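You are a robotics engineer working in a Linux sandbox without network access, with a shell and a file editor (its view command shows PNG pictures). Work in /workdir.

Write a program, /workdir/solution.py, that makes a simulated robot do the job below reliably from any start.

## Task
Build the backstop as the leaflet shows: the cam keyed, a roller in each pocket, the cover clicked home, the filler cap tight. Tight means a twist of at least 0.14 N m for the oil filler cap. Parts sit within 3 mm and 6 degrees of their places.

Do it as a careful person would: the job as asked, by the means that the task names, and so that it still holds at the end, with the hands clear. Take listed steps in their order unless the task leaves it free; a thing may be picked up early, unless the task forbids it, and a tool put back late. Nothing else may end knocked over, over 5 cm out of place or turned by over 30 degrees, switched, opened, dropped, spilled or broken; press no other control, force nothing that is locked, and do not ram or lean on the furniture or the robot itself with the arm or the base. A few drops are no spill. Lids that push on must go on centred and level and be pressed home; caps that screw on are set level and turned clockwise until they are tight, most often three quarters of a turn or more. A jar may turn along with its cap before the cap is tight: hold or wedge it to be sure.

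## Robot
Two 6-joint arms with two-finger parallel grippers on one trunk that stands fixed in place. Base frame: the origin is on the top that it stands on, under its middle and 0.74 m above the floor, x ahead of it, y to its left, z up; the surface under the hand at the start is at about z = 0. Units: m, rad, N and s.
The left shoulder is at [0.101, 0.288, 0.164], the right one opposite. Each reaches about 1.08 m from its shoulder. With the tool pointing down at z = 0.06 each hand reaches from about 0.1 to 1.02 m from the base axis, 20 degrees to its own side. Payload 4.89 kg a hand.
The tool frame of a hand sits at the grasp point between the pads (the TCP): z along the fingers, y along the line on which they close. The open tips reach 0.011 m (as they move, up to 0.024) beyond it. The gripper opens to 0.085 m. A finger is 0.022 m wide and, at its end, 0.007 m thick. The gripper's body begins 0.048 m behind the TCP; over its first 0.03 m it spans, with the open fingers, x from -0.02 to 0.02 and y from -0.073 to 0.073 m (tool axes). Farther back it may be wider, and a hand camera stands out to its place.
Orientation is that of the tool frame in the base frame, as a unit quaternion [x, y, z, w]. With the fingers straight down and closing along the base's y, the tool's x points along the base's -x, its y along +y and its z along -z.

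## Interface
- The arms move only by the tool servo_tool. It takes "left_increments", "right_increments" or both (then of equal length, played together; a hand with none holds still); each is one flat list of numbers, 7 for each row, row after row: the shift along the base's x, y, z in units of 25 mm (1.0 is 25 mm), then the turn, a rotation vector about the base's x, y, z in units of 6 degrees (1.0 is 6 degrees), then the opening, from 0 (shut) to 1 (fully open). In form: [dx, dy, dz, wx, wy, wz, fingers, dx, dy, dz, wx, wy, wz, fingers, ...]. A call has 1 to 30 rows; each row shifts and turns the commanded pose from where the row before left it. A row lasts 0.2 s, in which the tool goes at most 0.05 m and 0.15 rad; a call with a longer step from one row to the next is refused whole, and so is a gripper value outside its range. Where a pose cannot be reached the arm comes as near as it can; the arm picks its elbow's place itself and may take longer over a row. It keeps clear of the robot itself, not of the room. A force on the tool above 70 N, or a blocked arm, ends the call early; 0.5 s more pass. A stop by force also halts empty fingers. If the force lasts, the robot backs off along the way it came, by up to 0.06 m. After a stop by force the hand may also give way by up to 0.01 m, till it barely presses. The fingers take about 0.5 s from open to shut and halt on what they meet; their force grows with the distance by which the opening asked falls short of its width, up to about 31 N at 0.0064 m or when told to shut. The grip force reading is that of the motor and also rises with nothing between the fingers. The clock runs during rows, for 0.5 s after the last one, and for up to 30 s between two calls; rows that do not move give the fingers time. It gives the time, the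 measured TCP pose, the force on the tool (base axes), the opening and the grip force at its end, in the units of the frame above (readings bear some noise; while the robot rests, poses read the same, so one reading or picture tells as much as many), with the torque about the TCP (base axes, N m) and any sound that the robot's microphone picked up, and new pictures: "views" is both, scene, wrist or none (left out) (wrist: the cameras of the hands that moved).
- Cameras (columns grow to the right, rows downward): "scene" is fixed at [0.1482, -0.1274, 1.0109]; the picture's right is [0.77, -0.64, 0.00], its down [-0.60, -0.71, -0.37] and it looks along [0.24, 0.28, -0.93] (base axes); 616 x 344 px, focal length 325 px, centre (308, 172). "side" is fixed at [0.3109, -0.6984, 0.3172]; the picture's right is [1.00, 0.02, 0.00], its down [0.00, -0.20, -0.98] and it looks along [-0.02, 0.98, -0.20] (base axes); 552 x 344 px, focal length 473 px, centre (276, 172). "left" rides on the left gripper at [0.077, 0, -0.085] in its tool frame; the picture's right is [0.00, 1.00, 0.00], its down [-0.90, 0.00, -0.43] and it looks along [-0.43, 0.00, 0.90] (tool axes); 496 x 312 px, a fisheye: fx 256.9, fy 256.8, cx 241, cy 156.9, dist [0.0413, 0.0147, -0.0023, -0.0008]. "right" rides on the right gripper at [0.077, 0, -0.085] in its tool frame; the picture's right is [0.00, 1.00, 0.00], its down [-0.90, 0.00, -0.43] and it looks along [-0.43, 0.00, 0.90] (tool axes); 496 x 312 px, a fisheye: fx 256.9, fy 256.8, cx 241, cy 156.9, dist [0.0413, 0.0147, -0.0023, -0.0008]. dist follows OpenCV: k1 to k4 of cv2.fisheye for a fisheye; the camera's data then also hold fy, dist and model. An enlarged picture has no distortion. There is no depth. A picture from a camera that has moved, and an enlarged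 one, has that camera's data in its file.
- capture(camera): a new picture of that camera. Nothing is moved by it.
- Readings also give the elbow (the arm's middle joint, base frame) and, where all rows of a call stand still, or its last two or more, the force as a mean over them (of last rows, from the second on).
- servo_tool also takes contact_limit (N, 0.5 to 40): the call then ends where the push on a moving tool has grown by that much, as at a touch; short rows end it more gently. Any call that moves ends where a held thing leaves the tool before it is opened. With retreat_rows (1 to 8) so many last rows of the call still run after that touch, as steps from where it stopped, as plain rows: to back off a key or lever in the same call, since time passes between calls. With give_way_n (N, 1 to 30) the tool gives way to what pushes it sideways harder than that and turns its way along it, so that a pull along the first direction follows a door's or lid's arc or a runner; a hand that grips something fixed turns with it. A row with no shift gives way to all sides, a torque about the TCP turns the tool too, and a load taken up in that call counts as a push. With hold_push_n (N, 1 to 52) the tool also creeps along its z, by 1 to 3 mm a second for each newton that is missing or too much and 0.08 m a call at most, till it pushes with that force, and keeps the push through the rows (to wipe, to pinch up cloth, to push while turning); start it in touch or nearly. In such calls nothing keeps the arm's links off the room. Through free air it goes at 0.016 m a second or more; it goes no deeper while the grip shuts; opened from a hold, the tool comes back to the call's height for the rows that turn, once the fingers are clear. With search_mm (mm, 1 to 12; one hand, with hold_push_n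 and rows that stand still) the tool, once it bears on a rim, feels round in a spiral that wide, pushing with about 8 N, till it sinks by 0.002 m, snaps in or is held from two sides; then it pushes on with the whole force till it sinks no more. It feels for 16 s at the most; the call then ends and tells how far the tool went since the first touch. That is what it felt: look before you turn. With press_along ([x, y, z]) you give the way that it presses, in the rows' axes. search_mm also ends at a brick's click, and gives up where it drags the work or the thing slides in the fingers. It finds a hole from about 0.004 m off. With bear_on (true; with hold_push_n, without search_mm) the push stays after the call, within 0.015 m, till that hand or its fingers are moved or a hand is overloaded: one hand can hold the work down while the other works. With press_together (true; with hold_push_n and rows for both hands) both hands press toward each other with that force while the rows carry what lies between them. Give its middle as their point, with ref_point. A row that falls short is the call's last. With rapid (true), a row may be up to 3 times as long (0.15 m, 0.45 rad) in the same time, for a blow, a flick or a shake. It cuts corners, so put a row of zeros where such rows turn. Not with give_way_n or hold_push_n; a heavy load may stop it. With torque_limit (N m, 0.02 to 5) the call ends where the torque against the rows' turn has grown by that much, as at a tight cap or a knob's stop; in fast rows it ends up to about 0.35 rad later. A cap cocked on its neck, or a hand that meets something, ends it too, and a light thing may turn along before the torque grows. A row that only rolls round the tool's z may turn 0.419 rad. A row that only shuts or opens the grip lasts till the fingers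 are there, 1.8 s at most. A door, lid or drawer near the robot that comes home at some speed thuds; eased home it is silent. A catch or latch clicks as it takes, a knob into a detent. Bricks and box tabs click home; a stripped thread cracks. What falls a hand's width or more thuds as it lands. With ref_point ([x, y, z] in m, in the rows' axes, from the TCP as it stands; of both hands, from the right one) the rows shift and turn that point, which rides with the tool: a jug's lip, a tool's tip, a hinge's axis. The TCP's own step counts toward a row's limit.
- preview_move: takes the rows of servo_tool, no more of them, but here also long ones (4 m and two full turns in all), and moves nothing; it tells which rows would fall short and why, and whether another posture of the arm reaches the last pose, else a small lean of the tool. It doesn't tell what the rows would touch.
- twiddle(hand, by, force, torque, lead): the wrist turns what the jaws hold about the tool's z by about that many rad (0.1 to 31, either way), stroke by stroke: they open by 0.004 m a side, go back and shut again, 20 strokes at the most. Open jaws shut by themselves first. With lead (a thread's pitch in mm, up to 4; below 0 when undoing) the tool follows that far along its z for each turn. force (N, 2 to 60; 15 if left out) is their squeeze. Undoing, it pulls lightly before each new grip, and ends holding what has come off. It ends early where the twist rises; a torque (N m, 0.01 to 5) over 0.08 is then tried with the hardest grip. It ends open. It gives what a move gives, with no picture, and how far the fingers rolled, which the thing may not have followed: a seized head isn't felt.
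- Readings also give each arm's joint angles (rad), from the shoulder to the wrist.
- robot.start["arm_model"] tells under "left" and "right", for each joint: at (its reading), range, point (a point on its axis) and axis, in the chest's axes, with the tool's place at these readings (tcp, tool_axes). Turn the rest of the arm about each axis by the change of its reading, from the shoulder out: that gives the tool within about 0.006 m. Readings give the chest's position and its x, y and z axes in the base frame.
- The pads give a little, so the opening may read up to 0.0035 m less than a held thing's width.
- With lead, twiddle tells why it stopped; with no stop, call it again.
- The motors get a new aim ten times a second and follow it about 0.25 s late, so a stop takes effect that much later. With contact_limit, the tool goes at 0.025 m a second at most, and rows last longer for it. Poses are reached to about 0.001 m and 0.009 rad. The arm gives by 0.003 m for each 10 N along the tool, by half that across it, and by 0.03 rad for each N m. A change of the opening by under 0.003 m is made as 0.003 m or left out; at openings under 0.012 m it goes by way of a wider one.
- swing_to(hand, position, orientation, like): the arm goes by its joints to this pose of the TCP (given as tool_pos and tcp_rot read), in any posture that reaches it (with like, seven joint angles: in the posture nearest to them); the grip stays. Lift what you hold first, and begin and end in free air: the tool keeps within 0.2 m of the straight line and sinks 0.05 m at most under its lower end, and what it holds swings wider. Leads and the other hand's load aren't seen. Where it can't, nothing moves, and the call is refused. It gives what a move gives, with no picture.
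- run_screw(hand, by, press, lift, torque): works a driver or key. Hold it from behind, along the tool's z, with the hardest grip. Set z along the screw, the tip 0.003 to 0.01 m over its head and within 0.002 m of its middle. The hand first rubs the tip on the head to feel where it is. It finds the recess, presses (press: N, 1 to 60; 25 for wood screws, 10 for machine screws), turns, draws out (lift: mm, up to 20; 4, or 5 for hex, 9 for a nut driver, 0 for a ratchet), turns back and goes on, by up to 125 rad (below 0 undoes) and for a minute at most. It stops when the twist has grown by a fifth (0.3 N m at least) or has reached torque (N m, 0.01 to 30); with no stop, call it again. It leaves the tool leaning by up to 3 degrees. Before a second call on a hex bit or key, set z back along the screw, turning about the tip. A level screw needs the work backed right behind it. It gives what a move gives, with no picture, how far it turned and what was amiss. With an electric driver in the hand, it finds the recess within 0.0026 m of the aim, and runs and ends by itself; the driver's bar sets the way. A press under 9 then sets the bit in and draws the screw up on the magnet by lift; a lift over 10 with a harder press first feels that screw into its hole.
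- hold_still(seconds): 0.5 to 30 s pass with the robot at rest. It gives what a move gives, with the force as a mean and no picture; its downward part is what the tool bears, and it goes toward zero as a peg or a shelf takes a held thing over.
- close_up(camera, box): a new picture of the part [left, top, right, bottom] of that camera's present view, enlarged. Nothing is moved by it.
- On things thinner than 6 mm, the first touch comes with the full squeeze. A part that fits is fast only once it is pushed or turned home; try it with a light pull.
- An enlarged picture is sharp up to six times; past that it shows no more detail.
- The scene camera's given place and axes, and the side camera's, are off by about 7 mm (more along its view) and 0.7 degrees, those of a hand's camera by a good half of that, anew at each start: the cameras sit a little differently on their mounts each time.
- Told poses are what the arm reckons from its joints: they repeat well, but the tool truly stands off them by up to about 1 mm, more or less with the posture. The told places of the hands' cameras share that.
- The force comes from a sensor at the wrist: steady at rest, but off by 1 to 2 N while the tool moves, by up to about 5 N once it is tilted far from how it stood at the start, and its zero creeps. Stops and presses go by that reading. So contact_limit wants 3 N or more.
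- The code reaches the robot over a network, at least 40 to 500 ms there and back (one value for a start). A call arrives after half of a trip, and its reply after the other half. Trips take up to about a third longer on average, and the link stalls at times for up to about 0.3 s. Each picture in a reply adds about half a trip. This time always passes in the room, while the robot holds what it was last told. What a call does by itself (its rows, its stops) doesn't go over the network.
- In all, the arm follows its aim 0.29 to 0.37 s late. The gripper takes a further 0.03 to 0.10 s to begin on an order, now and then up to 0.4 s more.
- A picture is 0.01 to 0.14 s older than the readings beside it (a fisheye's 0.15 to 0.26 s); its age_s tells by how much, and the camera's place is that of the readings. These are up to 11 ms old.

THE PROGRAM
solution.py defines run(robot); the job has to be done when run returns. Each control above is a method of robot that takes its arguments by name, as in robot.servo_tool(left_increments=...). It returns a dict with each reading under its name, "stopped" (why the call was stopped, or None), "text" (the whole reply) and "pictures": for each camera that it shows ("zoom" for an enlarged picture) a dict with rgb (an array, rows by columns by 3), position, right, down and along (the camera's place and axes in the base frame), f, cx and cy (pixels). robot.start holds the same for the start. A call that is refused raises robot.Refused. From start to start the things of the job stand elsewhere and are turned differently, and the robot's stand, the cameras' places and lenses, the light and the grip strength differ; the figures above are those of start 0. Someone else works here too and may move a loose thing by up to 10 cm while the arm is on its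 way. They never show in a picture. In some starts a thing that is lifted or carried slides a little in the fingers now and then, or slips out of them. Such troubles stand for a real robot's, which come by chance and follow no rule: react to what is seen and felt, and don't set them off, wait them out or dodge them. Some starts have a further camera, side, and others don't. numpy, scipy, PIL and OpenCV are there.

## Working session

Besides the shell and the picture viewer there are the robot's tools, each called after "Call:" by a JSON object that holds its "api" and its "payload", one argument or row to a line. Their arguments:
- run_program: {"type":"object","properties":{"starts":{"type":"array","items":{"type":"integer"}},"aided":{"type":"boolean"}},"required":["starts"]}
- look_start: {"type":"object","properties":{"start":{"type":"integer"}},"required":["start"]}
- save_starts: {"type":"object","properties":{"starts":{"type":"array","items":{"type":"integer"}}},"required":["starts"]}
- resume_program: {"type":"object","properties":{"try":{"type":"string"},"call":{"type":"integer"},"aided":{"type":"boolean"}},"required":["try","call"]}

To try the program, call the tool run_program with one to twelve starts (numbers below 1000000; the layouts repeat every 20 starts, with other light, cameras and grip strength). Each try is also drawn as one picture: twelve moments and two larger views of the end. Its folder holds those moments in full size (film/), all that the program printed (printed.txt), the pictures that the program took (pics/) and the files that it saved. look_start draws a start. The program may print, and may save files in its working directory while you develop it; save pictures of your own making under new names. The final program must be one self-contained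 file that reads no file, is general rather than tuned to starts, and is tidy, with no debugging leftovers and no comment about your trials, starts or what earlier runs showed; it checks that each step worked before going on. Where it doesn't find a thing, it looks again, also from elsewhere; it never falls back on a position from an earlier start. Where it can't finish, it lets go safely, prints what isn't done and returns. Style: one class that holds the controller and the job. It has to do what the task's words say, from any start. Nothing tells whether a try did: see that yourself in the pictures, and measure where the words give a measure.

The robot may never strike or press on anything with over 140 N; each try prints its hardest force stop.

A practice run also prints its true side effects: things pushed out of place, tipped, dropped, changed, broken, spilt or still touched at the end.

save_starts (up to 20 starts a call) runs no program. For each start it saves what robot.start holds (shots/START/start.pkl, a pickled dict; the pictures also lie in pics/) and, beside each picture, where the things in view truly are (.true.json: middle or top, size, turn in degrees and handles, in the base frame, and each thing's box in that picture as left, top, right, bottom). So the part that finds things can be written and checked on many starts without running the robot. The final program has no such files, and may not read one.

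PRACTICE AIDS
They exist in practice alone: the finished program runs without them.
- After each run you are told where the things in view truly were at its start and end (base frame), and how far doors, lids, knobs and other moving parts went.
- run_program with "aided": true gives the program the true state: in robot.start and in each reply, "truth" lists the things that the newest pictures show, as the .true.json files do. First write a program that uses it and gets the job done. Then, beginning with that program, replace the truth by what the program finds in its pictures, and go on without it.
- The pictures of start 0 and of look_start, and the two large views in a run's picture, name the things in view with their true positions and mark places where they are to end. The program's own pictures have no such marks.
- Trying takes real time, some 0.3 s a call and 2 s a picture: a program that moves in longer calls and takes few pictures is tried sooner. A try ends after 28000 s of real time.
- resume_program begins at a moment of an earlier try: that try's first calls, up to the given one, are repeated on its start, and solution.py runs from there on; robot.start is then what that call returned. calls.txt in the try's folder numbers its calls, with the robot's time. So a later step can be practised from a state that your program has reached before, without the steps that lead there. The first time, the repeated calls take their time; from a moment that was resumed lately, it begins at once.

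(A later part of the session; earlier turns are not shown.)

```bash
cd /workdir/dev; wc -l main.py wrap.py; sed -n 1,330p main.py
```

```text
 1037 main.py
   97 wrap.py
 1134 total
"""Build the backstop: star cam, shaft key, five rollers, cover and oil filler cap.

Places on the bench are complex numbers x + iy in the base frame, heights count from the mat,
lengths are in metres and angles in degrees. Everything is found with the hand cameras, which are
first calibrated on the empty housing.
"""
from collections import namedtuple
from contextlib import suppress
from itertools import islice, product
from types import SimpleNamespace

import cv2
import numpy as np
from scipy import ndimage
from scipy.optimize import least_squares
from scipy.spatial.transform import Rotation

MM = 0.001

# At yaw 0 the camera is on the -x side and the fingers close along y. A tilt turns the tool about
# the closing line; a positive one raises the camera.
Pose = namedtuple("Pose", "at z yaw tilt", defaults=(0.0,))

# A held part is upright when the tool has this tilt; its foot is then so far ahead of the TCP (away
# from the camera) and so far below it.
Hold = namedtuple("Hold", "ahead below tilt")


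def turn(angle):
    """The unit vector at this angle; a product with it turns a place by the angle."""
    return np.exp(1j * np.radians(angle))


def wrap(angle, around=0.0, period=360.0):
    """The equivalent angle that lies nearest to `around`."""
    return (angle - around + period / 2) % period - period / 2 + around


def xyz(at, z):
    return np.stack(np.broadcast_arrays(np.real(at), np.imag(at), np.real(z)), axis=-1)


def orientation(pose):
    return Rotation.from_euler("ZY", [pose.yaw, pose.tilt + 180], degrees=True)


def holding(hold, at, foot, yaw):
    """The pose at which a held part stands upright with its foot at this place and height."""
    return Pose(at - hold.ahead * turn(yaw), foot + hold.below, yaw, hold.tilt)


# An outline is an array of edge points, one (place, normal, height) to a row, given here in mm.
def arc(radius, z, count=48, first=0.0, last=360.0):
    normals = turn(first + (np.arange(count) + 0.5) / count * (last - first))
    return np.c_[radius * MM * normals, normals, np.full(count, z * MM)]


def lines(corners, z, count=6):
    along = (np.arange(count) + 0.5) / count
    return np.vstack([np.c_[(a + (b - a) * along) * MM, np.full(count, 1j * (a - b) / abs(a - b)),
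                            np.full(count, z * MM)] for a, b in zip(corners, corners[1:])])


def square(half, z, count=6):
    return lines([half * (1 + 1j) * 1j ** k for k in range(5)], z, count)


def turned(outline, angle):
    return outline * [turn(angle), turn(angle), 1]


class BackstopBuilder:
    class OutOfReach(RuntimeError):
        """The arm has no way to a pose."""

    class Dropped(RuntimeError):
        """A part has slipped out of the fingers."""

    # The robot.
    FULL_OPENING = 85 * MM
    CAMERA_PITCH = 25.4          # the tilt at which the hand camera looks straight down
    LEAST_SHIFT = 1.5 * MM       # the arm doesn't follow a shorter move
    YAW_RANGE = 160.0            # each way from the middle of the last joint
    STIFFNESS = 2700.0           # of the arm along the tool, in N/m
    CELL = 2 * MM                # of the map of the bench
    MAP_CORNER, MAP_SHAPE = -0.1 - 0.7j, (450, 700)

    # The housing, with the angles counted from the keyway.
    RACE = np.vstack([arc(35.9, 44.5, 60), arc(40.2, 44.5, 60)])
    HOUSING = np.vstack([RACE, arc(11.35, 56, 40)])
    SHAFT_KEYWAY = lines([10.0 + 5.1j, 7.1 + 5.1j, 7.1 - 5.1j, 10.0 - 5.1j], 56)
    KEY_SEAT = 12.2 * MM
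    POCKETS = (36, 108, 180, 252, 324)
    ROLLER_SEAT = (28.55 - 0.8j) * MM

    # The parts as seen from above.
    CAM_HUB = np.vstack([arc(19.3, 34), arc(13.3, 34, 40, 25, 335)])
    CAM_KEYWAY = lines([13 - 4.9j, 17.4 - 4.9j, 17.4 + 4.9j, 13 + 4.9j], 34, 8)
    CAM_LOBE = np.vstack([lines([22.5 - 13.5j, 30 - 13.5j], 18), lines([22.5 + 10.9j, 31 + 10.9j], 18),
                          arc(33.7, 18, 6, 21, 46)])
    CAM = np.vstack([CAM_HUB, CAM_KEYWAY, *map(turned, [CAM_LOBE] * 5, POCKETS)])
    COVER = np.vstack([arc(6.3, 27, 24), arc(25.6, 27), arc(41.9, 7)])
    KEY_BLOCK = np.vstack([square(19, 16, 10), arc(6.7, 16, 16)])
    KEY_TOP = square(3.5, 40, 8)
    ROLLER_TOP = arc(5.2, 26, 32)

    # width: where the fingers take it; play: how much wider they open; radius: of its footprint;
    # middle: the height of its widest part's middle; hold: how it is taken when it stands. A roller is
    # taken with the fingers' corners, which fit between the cam's hub and the rim.
    PARTS = {name: SimpleNamespace(width=width * MM, play=play * MM, radius=radius * MM, middle=middle * MM,
                                   hold=Hold(ahead * MM, below * MM, tilt))
             for name, width, play, radius, middle, (ahead, below, tilt) in (
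                 ("cam", 40, 14, 35, 9, (0, 43, 0)),
                 ("key", 8, 12, 6, 18, (0, 51, 0)),
                 ("roller", 12, 10, 6, 13, (-4, 45.4, 30)),
                 ("cover", 53, 15, 42, 4, (0, 33, 0)),
                 ("cap", 29, 12, 15, 16, (0, 35, 0)))}

    def __init__(self, robot):
        self.robot = robot
        self.state = robot.start
        self.arms = [self.make_arm("left", 1), self.make_arm("right", -1)]
        self.free = np.zeros(self.MAP_SHAPE, bool)        # cells seen to be bare mat
        self.leaflet = np.full(self.MAP_SHAPE[1], 0.6)    # x of the leaflet's foot for each y
        self.housing = None
        self.keyway = None
        self.stack = 56 * MM                              # the height of the assembly so far
        self.sightings = []
        self.at_work = self.arms[0]
        self.latched = False                              # whether the cover was last heard to click home

    def make_arm(self, name, side):
        camera = self.state["pictures"][name]
        axes = np.array([camera["right"], camera["down"], camera["along"]])
        mount = axes @ (camera["position"] - self.state[name + "_tool_pos"])
        arm = SimpleNamespace(name=name, side=side, lens=camera, mount=np.r_[mount, 0, 0, 0],
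                              base=complex(*self.state["arm_model"][name]["point"][0][:2]),
                              opening=self.FULL_OPENING, floor=0.0, housing=None, mat=None,
                              load=None, stowed=False)
        self.take_readings(arm)
        return arm

    # ------------------------------------------------------------------ moving

    def call(self, control, **arguments):
        """Use one of the robot's controls, and listen for the cover's catch."""
        self.state = control(**arguments)
        heard = self.state["text"].partition("heard:")[2]
        if "snap" in heard or "pop" in heard:
            self.latched = heard.rfind("snap") > heard.rfind("pop")

    def reading(self, arm, name):
        return np.array(self.state[f"{arm.name}_{name}"])

    def heading(self, arm, at):
        """The yaw at which the last joint is in its middle when the tool is over this place."""
        reach = at - arm.base
        return np.degrees(np.angle(reach) + arm.side * np.arcsin(min(1.0, 0.133 / abs(reach))))

    def measured(self, arm):
        x, y, z = self.reading(arm, "tool_pos")
        axes = Rotation.from_quat(self.reading(arm, "tcp_rot")).as_matrix()
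        yaw = wrap(np.degrees(np.arctan2(-axes[0, 1], axes[1, 1])), self.heading(arm, x + 1j * y))
        return Pose(x + 1j * y, z - arm.floor, yaw, np.degrees(np.arctan2(axes[2, 0], -axes[2, 2])))

    def take_readings(self, arm):
        """Take the measured pose as the commanded one, as the robot does after a stop."""
        arm.pose = self.measured(arm)
        arm.aim = self.reading(arm, "tool_pos"), Rotation.from_quat(self.reading(arm, "tcp_rot"))

    @staticmethod
    def between(start, goal, step, swing):
        """Poses on the straight way to the goal, at most `step` metres and `swing` degrees apart."""
        way = np.hypot(abs(goal.at - start.at), goal.z - start.z) / step
        angle = np.hypot(goal.yaw - start.yaw, goal.tilt - start.tilt) / swing
        count = int(max(way, angle)) + 1
        return [Pose(*(a + (b - a) * k / count for a, b in zip(start, goal))) for k in range(1, count + 1)]

    def rows(self, arm, poses):
        """The increments that lead through the poses, and the aim that they leave."""
        position, rotation = arm.aim
        points = np.array([xyz(pose.at, pose.z + arm.floor) for pose in poses])
        if np.linalg.norm(points - position, axis=1).max() < self.LEAST_SHIFT:
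            points[:] = position
        rows = []
        for goal in zip(points, map(orientation, poses)):
            rows += [*(goal[0] - position) / 0.025, *(goal[1] * rotation.inv()).as_rotvec(degrees=True) / 6,
                     arm.opening / self.FULL_OPENING]
            position, rotation = goal
        return {arm.name + "_increments": [float(value) for value in rows]}, (position, rotation)

    def move(self, arm, *waypoints, step=0.04, swing=7.0, **limits):
        """Go through the waypoints in straight lines. Tells whether the move was stopped."""
        poses = []
        for start, goal in zip((arm.pose,) + waypoints, waypoints):
            poses += self.between(start, goal, step, swing)
        for first in range(0, len(poses), 30):
            batch = poses[first:first + 30]
            rows, arm.aim = self.rows(arm, batch)
            arm.pose = batch[-1]
            self.call(self.robot.servo_tool, **rows, **limits)
            if self.state["stopped"]:
                self.take_readings(arm)
            if arm.load and not self.holds(arm, arm.load.width):
                arm.load = None
                self.shift(arm, rise=0.03)
                raise self.Dropped("a part slipped out of the fingers")
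            if self.state["stopped"]:
                return True
        return False

    def shift(self, arm, rise=0.0, yaw=0.0, **options):
        return self.move(arm, arm.pose._replace(z=arm.pose.z + rise, yaw=arm.pose.yaw + yaw), **options)

    def grip(self, arm, opening):
        arm.opening = opening
        self.move(arm, arm.pose)

    def holds(self, arm, width):
        return abs(self.reading(arm, "opening") - width) < 2.5 * MM

    @staticmethod
    def finger_reach(opening):
        """How far the fingertips lie beyond the TCP."""
        return np.interp(opening, [0.012, 0.04, 0.052, 0.085], [0.024, 0.0223, 0.0203, 0.011])

    def settle(self, arm):
        """Wait till the hand is at rest in free air, and make sure that it is where it was sent."""
        for _ in range(5):
            before = self.reading(arm, "tool_pos")
            self.call(self.robot.hold_still, seconds=0.5)
            if np.linalg.norm(self.reading(arm, "tool_pos") - before) < 0.4 * MM:
                break
        if np.linalg.norm(self.reading(arm, "tool_pos") - arm.aim[0]) > 4 * MM:
            self.take_readings(arm)
            raise RuntimeError(f"the {arm.name} arm fell short")
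        self.trim(arm, 0.3)

    def trim(self, arm, gain):
        """Have the next move make up for a part of the hand's present miss. Gives the level miss."""
        position, rotation = arm.aim
        miss = self.reading(arm, "tool_pos") - position
        twist = (Rotation.from_quat(self.reading(arm, "tcp_rot")) * rotation.inv()).as_rotvec()
        arm.aim = position + gain * miss, Rotation.from_rotvec(gain * twist) * rotation
        return np.hypot(*miss[:2])

    def approach(self, arm, goal):
        """Come down to the goal in short steps, each of which corrects the one before."""
        steps = [goal._replace(z=goal.z + rise * MM) for rise in (8, 6, 4, 2, 0)]
        self.travel(arm, steps[0])
        for pose in steps[1:]:
            self.move(arm, pose, pose)
            if self.trim(arm, 0.6) < 0.3 * MM:
                break

    def lower(self, arm, z, force):
        """Go down to this height unless something bears first. Gives the height reached."""
        goal = arm.pose._replace(z=z)
        if self.move(arm, goal, step=4 * MM, contact_limit=force):
            arm.pose = goal._replace(z=arm.pose.z)
            arm.aim = xyz(goal.at, arm.pose.z + arm.floor), orientation(goal)
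        return self.measured(arm).z

    # ------------------------------------------------------------------ planning

    def cells(self, at):
        index = (at - self.MAP_CORNER) / self.CELL
        return (np.clip(np.rint(index.real), 0, self.MAP_SHAPE[0] - 1).astype(int),
                np.clip(np.rint(index.imag), 0, self.MAP_SHAPE[1] - 1).astype(int))

    def places(self):
        rows, columns = np.indices(self.MAP_SHAPE)
        return self.MAP_CORNER + (rows + 1j * columns) * self.CELL

    def hand_balls(self, arm, pose, opening):
        """The hand, its load and the wrist at this pose as balls: centres and radii."""
        half, tip = opening / 2, self.finger_reach(opening)
        fingers = [(0.007, half + 0.004, tip - 0.004, 0.004), (0.005, half + 0.007, tip - 0.018, 0.007),
                   (0.004, half + 0.011, tip - 0.040, 0.012), (0.005, min(half + 0.03, 0.058), -0.05, 0.015),
                   (0.005, 0.055, -0.08, 0.016)]
        balls = [(a * x, b * y, z, r) for x, y, z, r in fingers for a in (-1, 0, 1) for b in (-1, 1)]
        balls += [(0, 0, z, 0.042) for z in (-0.11, -0.14, -0.17)]
        balls += [(0.078, 0, -0.1, 0.023), (0, 0, -0.21, 0.055), (0, 0, -0.25, 0.06)]
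        if arm.load:
            ahead, below, tilt = arm.load.hold
            foot = xyz(ahead + arm.load.radius * turn(np.arange(8) * 45), -below)
            balls += [(*edge, 0) for edge in orientation(Pose(0, 0, 0, tilt)).inv().apply(foot)]
        balls = np.array(balls)
        rotation = orientation(pose)
        centres = xyz(pose.at, pose.z) + rotation.apply(balls[:, :3])
        wrist = xyz(pose.at, pose.z) + rotation.apply([0, 0, -0.242])
        across = xyz(1j * turn(self.heading(arm, complex(*wrist[:2]))), 0)
        back = np.cross(across, rotation.apply([0, 0, 1]))
        joint = wrist + 0.1 * back / np.linalg.norm(back)
        return np.vstack([centres, joint, joint + 0.133 * arm.side * across]), np.r_[balls[:, 3], 0.055, 0.06]

    def clearance(self, arm, pose, opening, room=None):
        """How far the hand stays from everything. `room` maps the distance to the things on the
        mat; without it the whole bench counts as covered."""
        def gap(beside, above):
            return np.where((beside > 0) & (above > 0), np.hypot(beside, above), np.maximum(beside, above))

        centres, radii = self.hand_balls(arm, pose, opening)
        at, z = centres[:, 0] + 1j * centres[:, 1], centres[:, 2]
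        cells = self.cells(at)
        gaps = [gap(-1.0 if room is None else room[cells], z - 0.04),
                gap(abs(at) - 0.07, z - 0.11),
                np.where(radii > 0.02, z, 1.0),
                np.maximum(z * turn(60).real - (at.real - self.leaflet[cells[1]]) * turn(60).imag, z - 0.27)]
        if self.housing is not None:
            gaps.append(gap(abs(at - self.housing) - 0.049, z - self.stack))
        return (np.min(gaps, axis=0) - radii).min()

    def room(self, ignore=None, radius=0.0):
        """The distance of each cell from the nearest thing, negative inside of things."""
        free = self.free if ignore is None else self.free | (abs(self.places() - ignore) < radius)
        return (ndimage.distance_transform_edt(free) - ndimage.distance_transform_edt(~free)) * self.CELL

    def route(self, arm, goal):
        """Waypoints to the goal: up as far as needed, across around the arm's own base, down."""
        start = arm.pose
        nearest = min(0.3, abs(start.at - arm.base), abs(goal.at - arm.base))
        way = [start] + self.between(start, goal, 0.079, 27.9)
        way = [pose._replace(at=arm.base + (pose.at - arm.base) * max(1, nearest / abs(pose.at - arm.base)))
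               for pose in way]
        for height in np.arange(min(start.z, goal.z), 0.4, 0.01):
            lifted = [pose._replace(z=max(pose.z, height)) for pose in way]
            if all(self.clearance(arm, pose, arm.opening) > 0.008 for pose in lifted):
                return lifted[:1] * 2 + lifted[1:] + lifted[-1:] + [goal]
        return [pose._replace(z=max(pose.z, 0.4)) for pose in way] + [goal]
```

```bash
cd /workdir/dev; sed -n 330,700p main.py
```

```text
        return [pose._replace(z=max(pose.z, 0.4)) for pose in way] + [goal]

    def travel(self, arm, goal):
        if self.move(arm, *self.route(arm, goal), step=0.027 if arm.load else 0.04):
            raise RuntimeError(f"the {arm.name} arm was stopped on its way")
        self.settle(arm)

    def reachable(self, arm, poses):
        way = self.route(arm, poses[0])[1:] + list(poses[1:])
        reply = self.robot.preview_move(**self.rows(arm, way[-30:])[0])
        return "fall short" not in reply["text"]

    def yaws(self, arm, at, step=7.5):
        return self.heading(arm, at) + np.arange(-self.YAW_RANGE, self.YAW_RANGE + 1, step)

    def choose(self, arm, options, opening, enough, room=None):
        """Of several lists of poses, the reachable one whose last pose has most clearance (more
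        than `enough` doesn't count), then least turning."""
        def merit(poses):
            return (min(enough, self.clearance(arm, poses[-1], opening, room))
                    - 1e-6 * abs(poses[0].yaw - arm.pose.yaw))

        refused = []
        for poses in sorted(options, key=merit, reverse=True):
            if all(abs(poses[0].yaw - other.yaw) + abs(poses[0].tilt - other.tilt) > 40 for other in refused):
                if self.reachable(arm, poses):
                    return poses
                refused.append(poses[0])
        raise self.OutOfReach(f"the {arm.name} arm can't get there")

    def park(self, arm, stowed=False):
        """Put the arm to its side; stowed, it is swung back, so that its shoulder clears the mat."""
        rest = Pose(arm.base + 0.37 * turn(12 * arm.side), 0.36, 0.0)
        swing = [Pose(arm.base + 0.35 * turn(angle * arm.side), 0.67, angle * arm.side)
                 for angle in range(12, 150, 16)]
        if arm.stowed and not stowed:
            self.move(arm, *swing[::-1], rest, step=0.045, swing=8.1)
        elif not arm.stowed:
            if abs(arm.pose.at - rest.at) > 0.01 or abs(arm.pose.z - rest.z) > 0.01:
                self.travel(arm, rest)
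            if stowed:
                self.move(arm, *swing, step=0.045, swing=8.1)
        arm.stowed = stowed

    def make_way(self, arm, at):
        """Get the other arm out of the way of work at this place."""
        self.at_work, other = arm, self.arms[arm is self.arms[0]]
        if not other.stowed:
            self.park(other, stowed=abs(at - other.base) < 0.38)
        if arm.stowed:
            self.park(arm)

    def arms_for(self, at):
        """The arms that may reach this place, the better one first."""
        able = [arm for arm in self.arms if 0.2 < abs(at - arm.base) < 0.9]
        return sorted(able, key=lambda arm: abs(at - arm.base) + (abs(at - arm.base) < 0.255))

    # ------------------------------------------------------------------ seeing

    def camera_pose(self, arm, at, z, yaw, lean=0.0):
        """The pose that puts the camera here, its view leaning forward by `lean` from straight down."""
        x, y, height = xyz(at, z) - arm.mount[:3] @ self.camera_axes(yaw, lean)
        return Pose(x + 1j * y, height, yaw, self.CAMERA_PITCH - lean)

    @staticmethod
    def camera_axes(yaw, lean):
        return orientation(Pose(0, 0, yaw, -lean)).apply([[0, 1, 0], [-1, 0, 0], [0, 0, 1]])

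    def picture(self, arm, at, z, half):
        """An enlarged picture of what lies within `half` of this point."""
        pose, lens = self.measured(arm), arm.lens
        axes = self.camera_axes(pose.yaw, self.CAMERA_PITCH - pose.tilt)
        ray = axes @ (xyz(at, z) - xyz(pose.at, pose.z)) - arm.mount[:3]
        angle = np.arctan2(np.hypot(*ray[:2]), ray[2])
        offset = lens["f"] * angle * (1 + lens["dist"][0] * angle ** 2) * np.exp(1j * np.arctan2(ray[1], ray[0]))
        size = int(lens["f"] * np.arctan(half / np.linalg.norm(ray)))
        height, width = lens["rgb"].shape[:2]
        u = int(np.clip(lens["cx"] + offset.real, size, width - size))
        v = int(np.clip(lens["cy"] + offset.imag, size, height - size))
        shot = self.robot.close_up(camera=arm.name, box=[u - size, v - size, u + size, v + size])["pictures"]["zoom"]
        return self.make_view(arm, shot, self.reading(arm, "tool_pos"), at)

    @staticmethod
    def make_view(arm, shot, tool, at):
        rgb = shot["rgb"].astype(np.float32)
        logs = np.log(cv2.GaussianBlur(rgb, (0, 0), 1.2) + 6)
        return SimpleNamespace(
            arm=arm, at=at, tool=tool, f=shot["f"], centre=np.array([shot["cx"], shot["cy"]]) - 0.5,
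            axes=Rotation.from_matrix([shot["right"], shot["down"], shot["along"]]).as_matrix(),
            image=cv2.GaussianBlur(np.sqrt(rgb + 4), (0, 0), 0.8),
            chroma=logs[..., 1] - logs[..., 0] + 1j * (logs[..., 1] - logs[..., 2]))

    def look_down(self, arm, at, half):
        """A picture from straight above, past the open fingers."""
        self.grip(arm, max(arm.opening, 0.06))
        options = [[self.camera_pose(arm, at, 0.25, yaw)] for yaw in self.yaws(arm, at, 15)[1:-1]]
        self.travel(arm, self.choose(arm, options, arm.opening, 0.03)[0])
        return self.picture(arm, at, 0.025, half)

    @staticmethod
    def project(view, points, mount=None):
        mount = view.arm.mount if mount is None else mount
        rays = (points + [0, 0, view.arm.floor] - view.tool) @ view.axes.T - mount[:3]
        rays = rays @ Rotation.from_rotvec(mount[3:]).as_matrix().T
        return view.centre + view.f * rays[..., :2] / rays[..., 2:]

    def sample(self, view, layer, places, z, outside=None):
        """The values of a layer of the picture at these places, taken to be at this height."""
        pixels = self.project(view, xyz(np.atleast_2d(places), z)).astype(np.float32)
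        border = cv2.BORDER_REPLICATE if outside is None else cv2.BORDER_CONSTANT
        return cv2.remap(layer.astype(np.float32), pixels[..., 0], pixels[..., 1], cv2.INTER_LINEAR,
                         borderMode=border, borderValue=outside or 0)

    @staticmethod
    def grid(at, count, step):
        ticks = np.arange(-count, count + 1) * step
        return at + ticks[:, None] + 1j * ticks

    @staticmethod
    def is_mat(view):
        relative = view.chroma / view.arm.mat
        return (relative.real > 0.55) & (relative.real < 1.9) & (abs(relative.imag) < 0.45)

    def mat_around(self, view, at, radius, z):
        """The share of a ring round this place that shows bare mat."""
        return self.sample(view, self.is_mat(view), at + radius * turn(np.arange(36) * 10), z, 0).mean()

    def matches(self, view, outline, at, half, step, least, angles=(0,)):
        """Where edges in the picture run along the outline: (share, place, angle), best first."""
        margin, count = int(abs(outline[:, 0]).max() / step) + 2, int(half / step)
        scores = 0
        for z in np.unique(outline[:, 2]):
            image = self.sample(view, view.image, self.grid(at, count + margin, step), z)
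            slopes = (cv2.Sobel(image, cv2.CV_32F, 0, 1) + 1j * cv2.Sobel(image, cv2.CV_32F, 1, 0)) / 8
            edges = (slopes ** 2).mean(axis=2)          # squared, so dark on light counts as light on dark
            edges /= abs(edges) + max(0.01, 6 * np.median(abs(edges)))
            edges = cv2.GaussianBlur(np.dstack([edges.real, edges.imag]).astype(np.float32), (0, 0), 0.7)
            level = []
            for angle in angles:
                places, normals, _ = turned(outline[outline[:, 2] == z], angle).T
                pattern = np.zeros((2 * margin + 1, 2 * margin + 1, 2), np.float32)
                cells = tuple(np.rint(xyz(places, 0).T[:2] / step).astype(int) + margin)
                np.add.at(pattern, cells, xyz(normals ** 2, 0)[:, :2])
                level.append(cv2.matchTemplate(edges, pattern, cv2.TM_CCORR))
            scores = scores + np.array(level) / len(outline)
        best, places = scores.max(axis=0), self.grid(at, count, step)
        peaks = (best == ndimage.maximum_filter(best, int(0.012 / step))) & (best > least)
        found = zip(best[peaks], places[peaks], np.array(angles)[scores.argmax(axis=0)][peaks])
        return sorted(found, key=lambda match: -match[0])

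    def find_edges(self, view, places, normals, heights, reach):
        """The strongest edge within `reach` pixels of each point: its pixel and the outline's
        normal there, which is zero where no edge was found."""
        pixels = self.project(view, xyz(places, heights))
        along = self.project(view, xyz(places + 0.1j * MM * normals, heights)) - pixels
        across = along[:, ::-1] * [1, -1] / np.linalg.norm(along, axis=1)[:, None]
        steps = np.arange(-reach - 1, reach + 1.1, 0.5)
        u, v = (pixels[:, None] + across[:, None] * steps[:, None]).transpose(2, 0, 1)
        profile = np.array([ndimage.map_coordinates(view.image[..., k], [v, u], order=1, mode="nearest")
                            for k in range(3)])
        slope = np.sqrt(((profile[..., 2:] - profile[..., :-2]) ** 2).mean(axis=0))
        peak = slope[:, 1:-1].argmax(axis=1) + 1
        before, top, after = (slope[np.arange(len(peak)), peak + k] for k in (-1, 0, 1))
        offset = steps[peak + 1] + np.clip(0.25 * (before - after) / np.minimum(before - 2 * top + after, -1e-9),
                                           -0.5, 0.5)
        found = (top > 0.2) & (top >= before) & (top >= after)
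        return pixels + across * offset[:, None], across * found[:, None]

    def fit(self, view, outline, at, angle=0.0):
        """Refine a match on the edges: the place, the angle, and the share of points that fit."""
        places, normals, heights = outline.T
        guess = np.array([at.real, at.imag, angle])

        def laid(x):
            return complex(*x[:2]) + places * turn(x[2])

        def misses(x):
            return ((self.project(view, xyz(laid(x), heights)) - pixels) * across).sum(axis=1)

        for reach in (4, 2.5, 1.5):
            pixels, across = self.find_edges(view, laid(guess), normals * turn(guess[2]), heights, reach)
            guess = least_squares(lambda x: np.r_[misses(x), (x - guess) * [10, 10, 0.2]], guess,
                                  loss="soft_l1", f_scale=0.5, x_scale=[MM, MM, 2]).x
        return complex(*guess[:2]), guess[2], np.mean(across.any(axis=1) & (abs(misses(guess)) < 1.2))

    def calibrate(self, arm):
        """Find how the camera really sits on this hand, and where this arm finds the housing."""
        self.make_way(arm, self.housing)
        views = []
        for yaw, lean, aside in ((90, 0, 0), (90, 20, -0.06), (0, 0, 0.07j), (0, 0, 0), (0, 0, -0.07j),
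                                 (-90, 20, -0.06), (-90, 0, 0)):
            yaw *= arm.side
            x, y, z = xyz(self.housing + aside, 0.045) - 0.205 * self.camera_axes(yaw, lean)[2]
            self.travel(arm, self.camera_pose(arm, x + 1j * y, z, yaw, lean))
            views.append(self.picture(arm, self.housing, 0.045, 0.066))
        self.fit_mount(arm, views)
        return views

    def fit_mount(self, arm, views):
        places, normals, heights = self.HOUSING.T
        rough = [max(((share, at, lift) for lift in np.arange(-12, 13, 3) * MM for share, at, _
                      in self.matches(view, self.HOUSING + [0, 0, lift], self.housing, 0.025, 0.5 * MM, 0.35)),
                     key=lambda match: match[0], default=None) for view in views]
        seen = [self.project(view, xyz(match[1] + places, heights + match[2]))
                for view, match in zip(views, rough) if match]
        views = [view for view, match in zip(views, rough) if match]
        if len(views) < 5:
            raise RuntimeError("the housing can't be made out")
        start = np.r_[arm.mount, self.housing.real, self.housing.imag, 0]

        def pixels(view, x):
            return self.project(view, xyz(complex(*x[6:8]) + places, heights + x[8]), x[:6])

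        def solve(misses, guess):
            weights = np.array([100] * 3 + [300] * 3 + [0, 0, 1000])
            return least_squares(lambda x: np.concatenate(misses(x) + [(x - start) * weights]), guess,
                                 loss="soft_l1", f_scale=0.4, x_scale=MM).x

        def edge_misses(x):
            return [((pixels(view, x) - found) * across).sum(axis=1) for view, (found, across) in zip(views, edges)]

        best = solve(lambda x: [(pixels(view, x) - at)[::10].ravel() for view, at in zip(views, seen)], start)
        for reach in (4, 3, 2, 2):
            arm.mount = best[:6]
            edges = [self.find_edges(view, complex(*best[6:8]) + places, normals, heights + best[8], reach)
                     for view in views]
            best = solve(edge_misses, best)
        fitting = [across.any(axis=1) & (abs(miss) < 1.2) for miss, (_, across) in zip(edge_misses(best), edges)]
        if np.mean(fitting) < 0.6:
            raise RuntimeError(f"the {arm.name} camera can't be calibrated")
        arm.mount, arm.housing, arm.floor = best[:6], complex(*best[6:8]), best[8]
        arm.pose = arm.pose._replace(z=arm.pose.z - arm.floor)

    def find_keyway(self, views):
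        """The direction of the shaft's keyway, from the pictures taken straight above it."""
        angles = []
        for view in views:
            found = self.matches(view, self.SHAFT_KEYWAY, view.arm.housing, 0.25 * MM, 0.2 * MM, 0.4, range(0, 360, 2))
            if found:
                outline = np.vstack([self.SHAFT_KEYWAY, arc(11.35, 56, 40, 35, 325)])
                angles.append(self.fit(view, outline, *found[0][1:])[1])
        if not angles:
            raise RuntimeError("the shaft's keyway can't be made out")
        middle = min(angles, key=lambda angle: abs(wrap(np.array(angles) - angle)).sum())
        return np.median(wrap(np.array(angles), middle))

    # ------------------------------------------------------------------ finding the parts

    def update_map(self, view):
        mat = self.sample(view, self.is_mat(view), self.places(), 0.02, outside=-9)
        self.free = np.where(mat < 0, self.free, mat > 0.5)
        return mat > 0.5

    def small_things(self, view, half):
        """Things as thin as a roller or the key, even where they touch larger ones:
        (place, length, direction)."""
        step = 0.5 * MM
        places = self.grid(view.at, int(half / step), step)
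        solid = (self.sample(view, self.is_mat(view), places, 0.012, outside=0) < 0.5).astype(np.uint8)

        def opened(mask, size):
            return cv2.morphologyEx(mask, cv2.MORPH_OPEN, cv2.getStructuringElement(cv2.MORPH_ELLIPSE, (size, size)))

        thick = cv2.morphologyEx(opened(solid, 33), cv2.MORPH_CLOSE, np.ones((9, 9), np.uint8))
        labels, count = ndimage.label(opened(solid & ~cv2.dilate(thick, np.ones((3, 3), np.uint8)), 9))
        things = []
        for label in range(1, count + 1):
            points = places[labels == label]
            direction = np.angle(np.sum((points - points.mean()) ** 2), deg=True) / 2
            local = (points - points.mean()) / turn(direction)
            length, width = np.ptp(local.real), np.ptp(local.imag)
            at = points.mean() + (local.real.max() + local.real.min()) / 2 * turn(direction)
            if 5.5 * MM < length < 42 * MM and width < 14 * MM and self.mat_around(
                    view, at, length / 2 + 4 * MM, 0.012) > 0.45:
                things.append((at, length, direction))
        return things

    def red_things(self, view, half):
        """Red patches of the cap's size that lie on the mat: their places and their points."""
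        step = 0.4 * MM
        places = self.grid(view.at, int(half / step), step)
        red = self.sample(view, view.chroma.real, places, 0.022, outside=0) < -0.3
        labels, count = ndimage.label(ndimage.binary_fill_holes(red))
        things = []
        for label in range(1, count + 1):
            patch = labels == label
            at = places[patch].mean()
            if (300 < patch.sum() * (step / MM) ** 2 < 1100 and abs(places[patch] - at).max() < 26 * MM
                    and self.mat_around(view, at, 21 * MM, 0.022) > 0.3):
                things.append((at, places[patch], places[patch & ~red]))
        return things

    def spot(self, view, half=0.2):
        """Note what may be parts in a wide picture."""
        seen = []
        for name, outline, least, radius, angles in (("cam", self.CAM_HUB, 0.6, 39 * MM, (0,)),
                                                     ("cover", self.COVER, 0.55, 46 * MM, (0,)),
                                                     ("key", self.KEY_BLOCK, 0.75, 31 * MM, range(0, 90, 10)),
                                                     ("roller", self.ROLLER_TOP, 0.8, 10 * MM, (0,))):
            seen += [(name, at, share) for share, at, _ in self.matches(view, outline, view.at, half, MM, least, angles)
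                     if self.mat_around(view, at, radius, 0.02) > 0.45]
        seen += [("cap", at, 1.0) for at, _, _ in self.red_things(view, half)]
        round_tops = [at for name, at, _ in seen if name == "roller"]
        for at, length, _ in self.small_things(view, half):
            if all(abs(at - top) > 12 * MM for top in round_tops):
                seen += [("roller", at, 0.6 if 20 * MM < length < 30 * MM else 0.3),
                         ("key", at, 0.7 if length > 30 * MM else 0.3)]
        self.sightings += [SimpleNamespace(name=name, at=at, share=share) for name, at, share in seen]

    def wide_look(self, arm, at, camera, yaw):
        self.make_way(arm, at)
        pose = self.camera_pose(arm, camera, 0.46, yaw)
        if not self.reachable(arm, [pose]):
            return None
        self.grip(arm, self.FULL_OPENING)
        self.travel(arm, pose)
        return self.picture(arm, at, 0.0, 0.185)

    def survey(self, near_bases=False):
        """Wide pictures of the mat. What lies under an arm's shoulder only the other arm sees."""
        views = []
        for arm in self.arms:
            if near_bases:
                tiles = [(0.2 - 0.33j, 0.22 - 0.24j, 0), (0.3, 0.3 + 0.07j, 90), (0.45 + 0.5j, 0.44 + 0.55j, 90)]
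            else:
                tiles = [(0.42 + 0.36j, 0.44 + 0.43j, 90), (0.45 + 0.11j, 0.44 + 0.18j, 90), (0.17 + 0.11j, 0.24 + 0.18j, 90)]
            for at, camera, yaw in tiles:
                at, camera = (place if arm.side > 0 else np.conj(place) for place in (at, camera))
                views.append(self.wide_look(arm, at, camera, yaw * arm.side))
        return [view for view in views if view]

    def search(self, name):
        """Places where the part may be, the likeliest first. When they run out it looks over the mat
        again, then from other places, and at last at whatever is faintly like the part."""
        for least, near_bases in product((0.5, 0.0), (None, False, True)):
            for view in [] if near_bases is None else self.survey(near_bases):
                self.update_map(view)
                self.spot(view)
            while candidates := [seen for seen in self.sightings if seen.name == name and seen.share > least]:
                best = max(candidates, key=lambda seen: round(seen.share, 1) + 0.01 * seen.at.imag)
                self.forget(name, best.at)
                yield best.at

    def forget(self, name, at):
        self.sightings = [seen for seen in self.sightings if seen.name != name or abs(seen.at - at) > 15 * MM]

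    def measure(self, name, view, half):
        """The part nearest to the middle of a close picture, or None. Its angle is that of the cam's
        keyway or the key's side; of a part that has tipped over by `tip`, the way its top points."""
        def part(at, angle=0.0, tip=0.0, foot=0.0):
            return SimpleNamespace(name=name, at=at, angle=angle, tip=tip, foot=foot)

        found = []
        if name == "cam":
            for _, at, _ in self.matches(view, self.CAM_HUB, view.at, half, 0.4 * MM, 0.55)[:2]:
                for _, at, angle in self.matches(view, self.CAM, at, MM, 0.4 * MM, 0.55, range(0, 360, 2))[:1]:
                    at, angle, share = self.fit(view, self.CAM, at, angle)
                    if share > 0.6:
                        found.append(part(at, angle))
        elif name == "cover":
            for _, at, _ in self.matches(view, self.COVER, view.at, half, 0.4 * MM, 0.55)[:1]:
                found.append(part(self.fit(view, self.COVER, at)[0]))
        elif name == "cap":
            for at, _, lettering in self.red_things(view, half + 20 * MM):
                if len(lettering) > 100:
                    corners = cv2.boxPoints(cv2.minAreaRect(np.float32(xyz(lettering / MM, 0)[:, :2])))
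                    offset = complex(*corners.mean(axis=0)) * MM - at
                    found.append(part(at, np.angle(offset, deg=True), 41.0) if abs(offset) > 2.5 * MM else part(at))
        else:
            outline, angles = (self.KEY_TOP, range(0, 90, 5)) if name == "key" else (self.ROLLER_TOP, (0,))
            for _, at, angle in self.matches(view, outline, view.at, half, 0.25 * MM, 0.7, angles):
```

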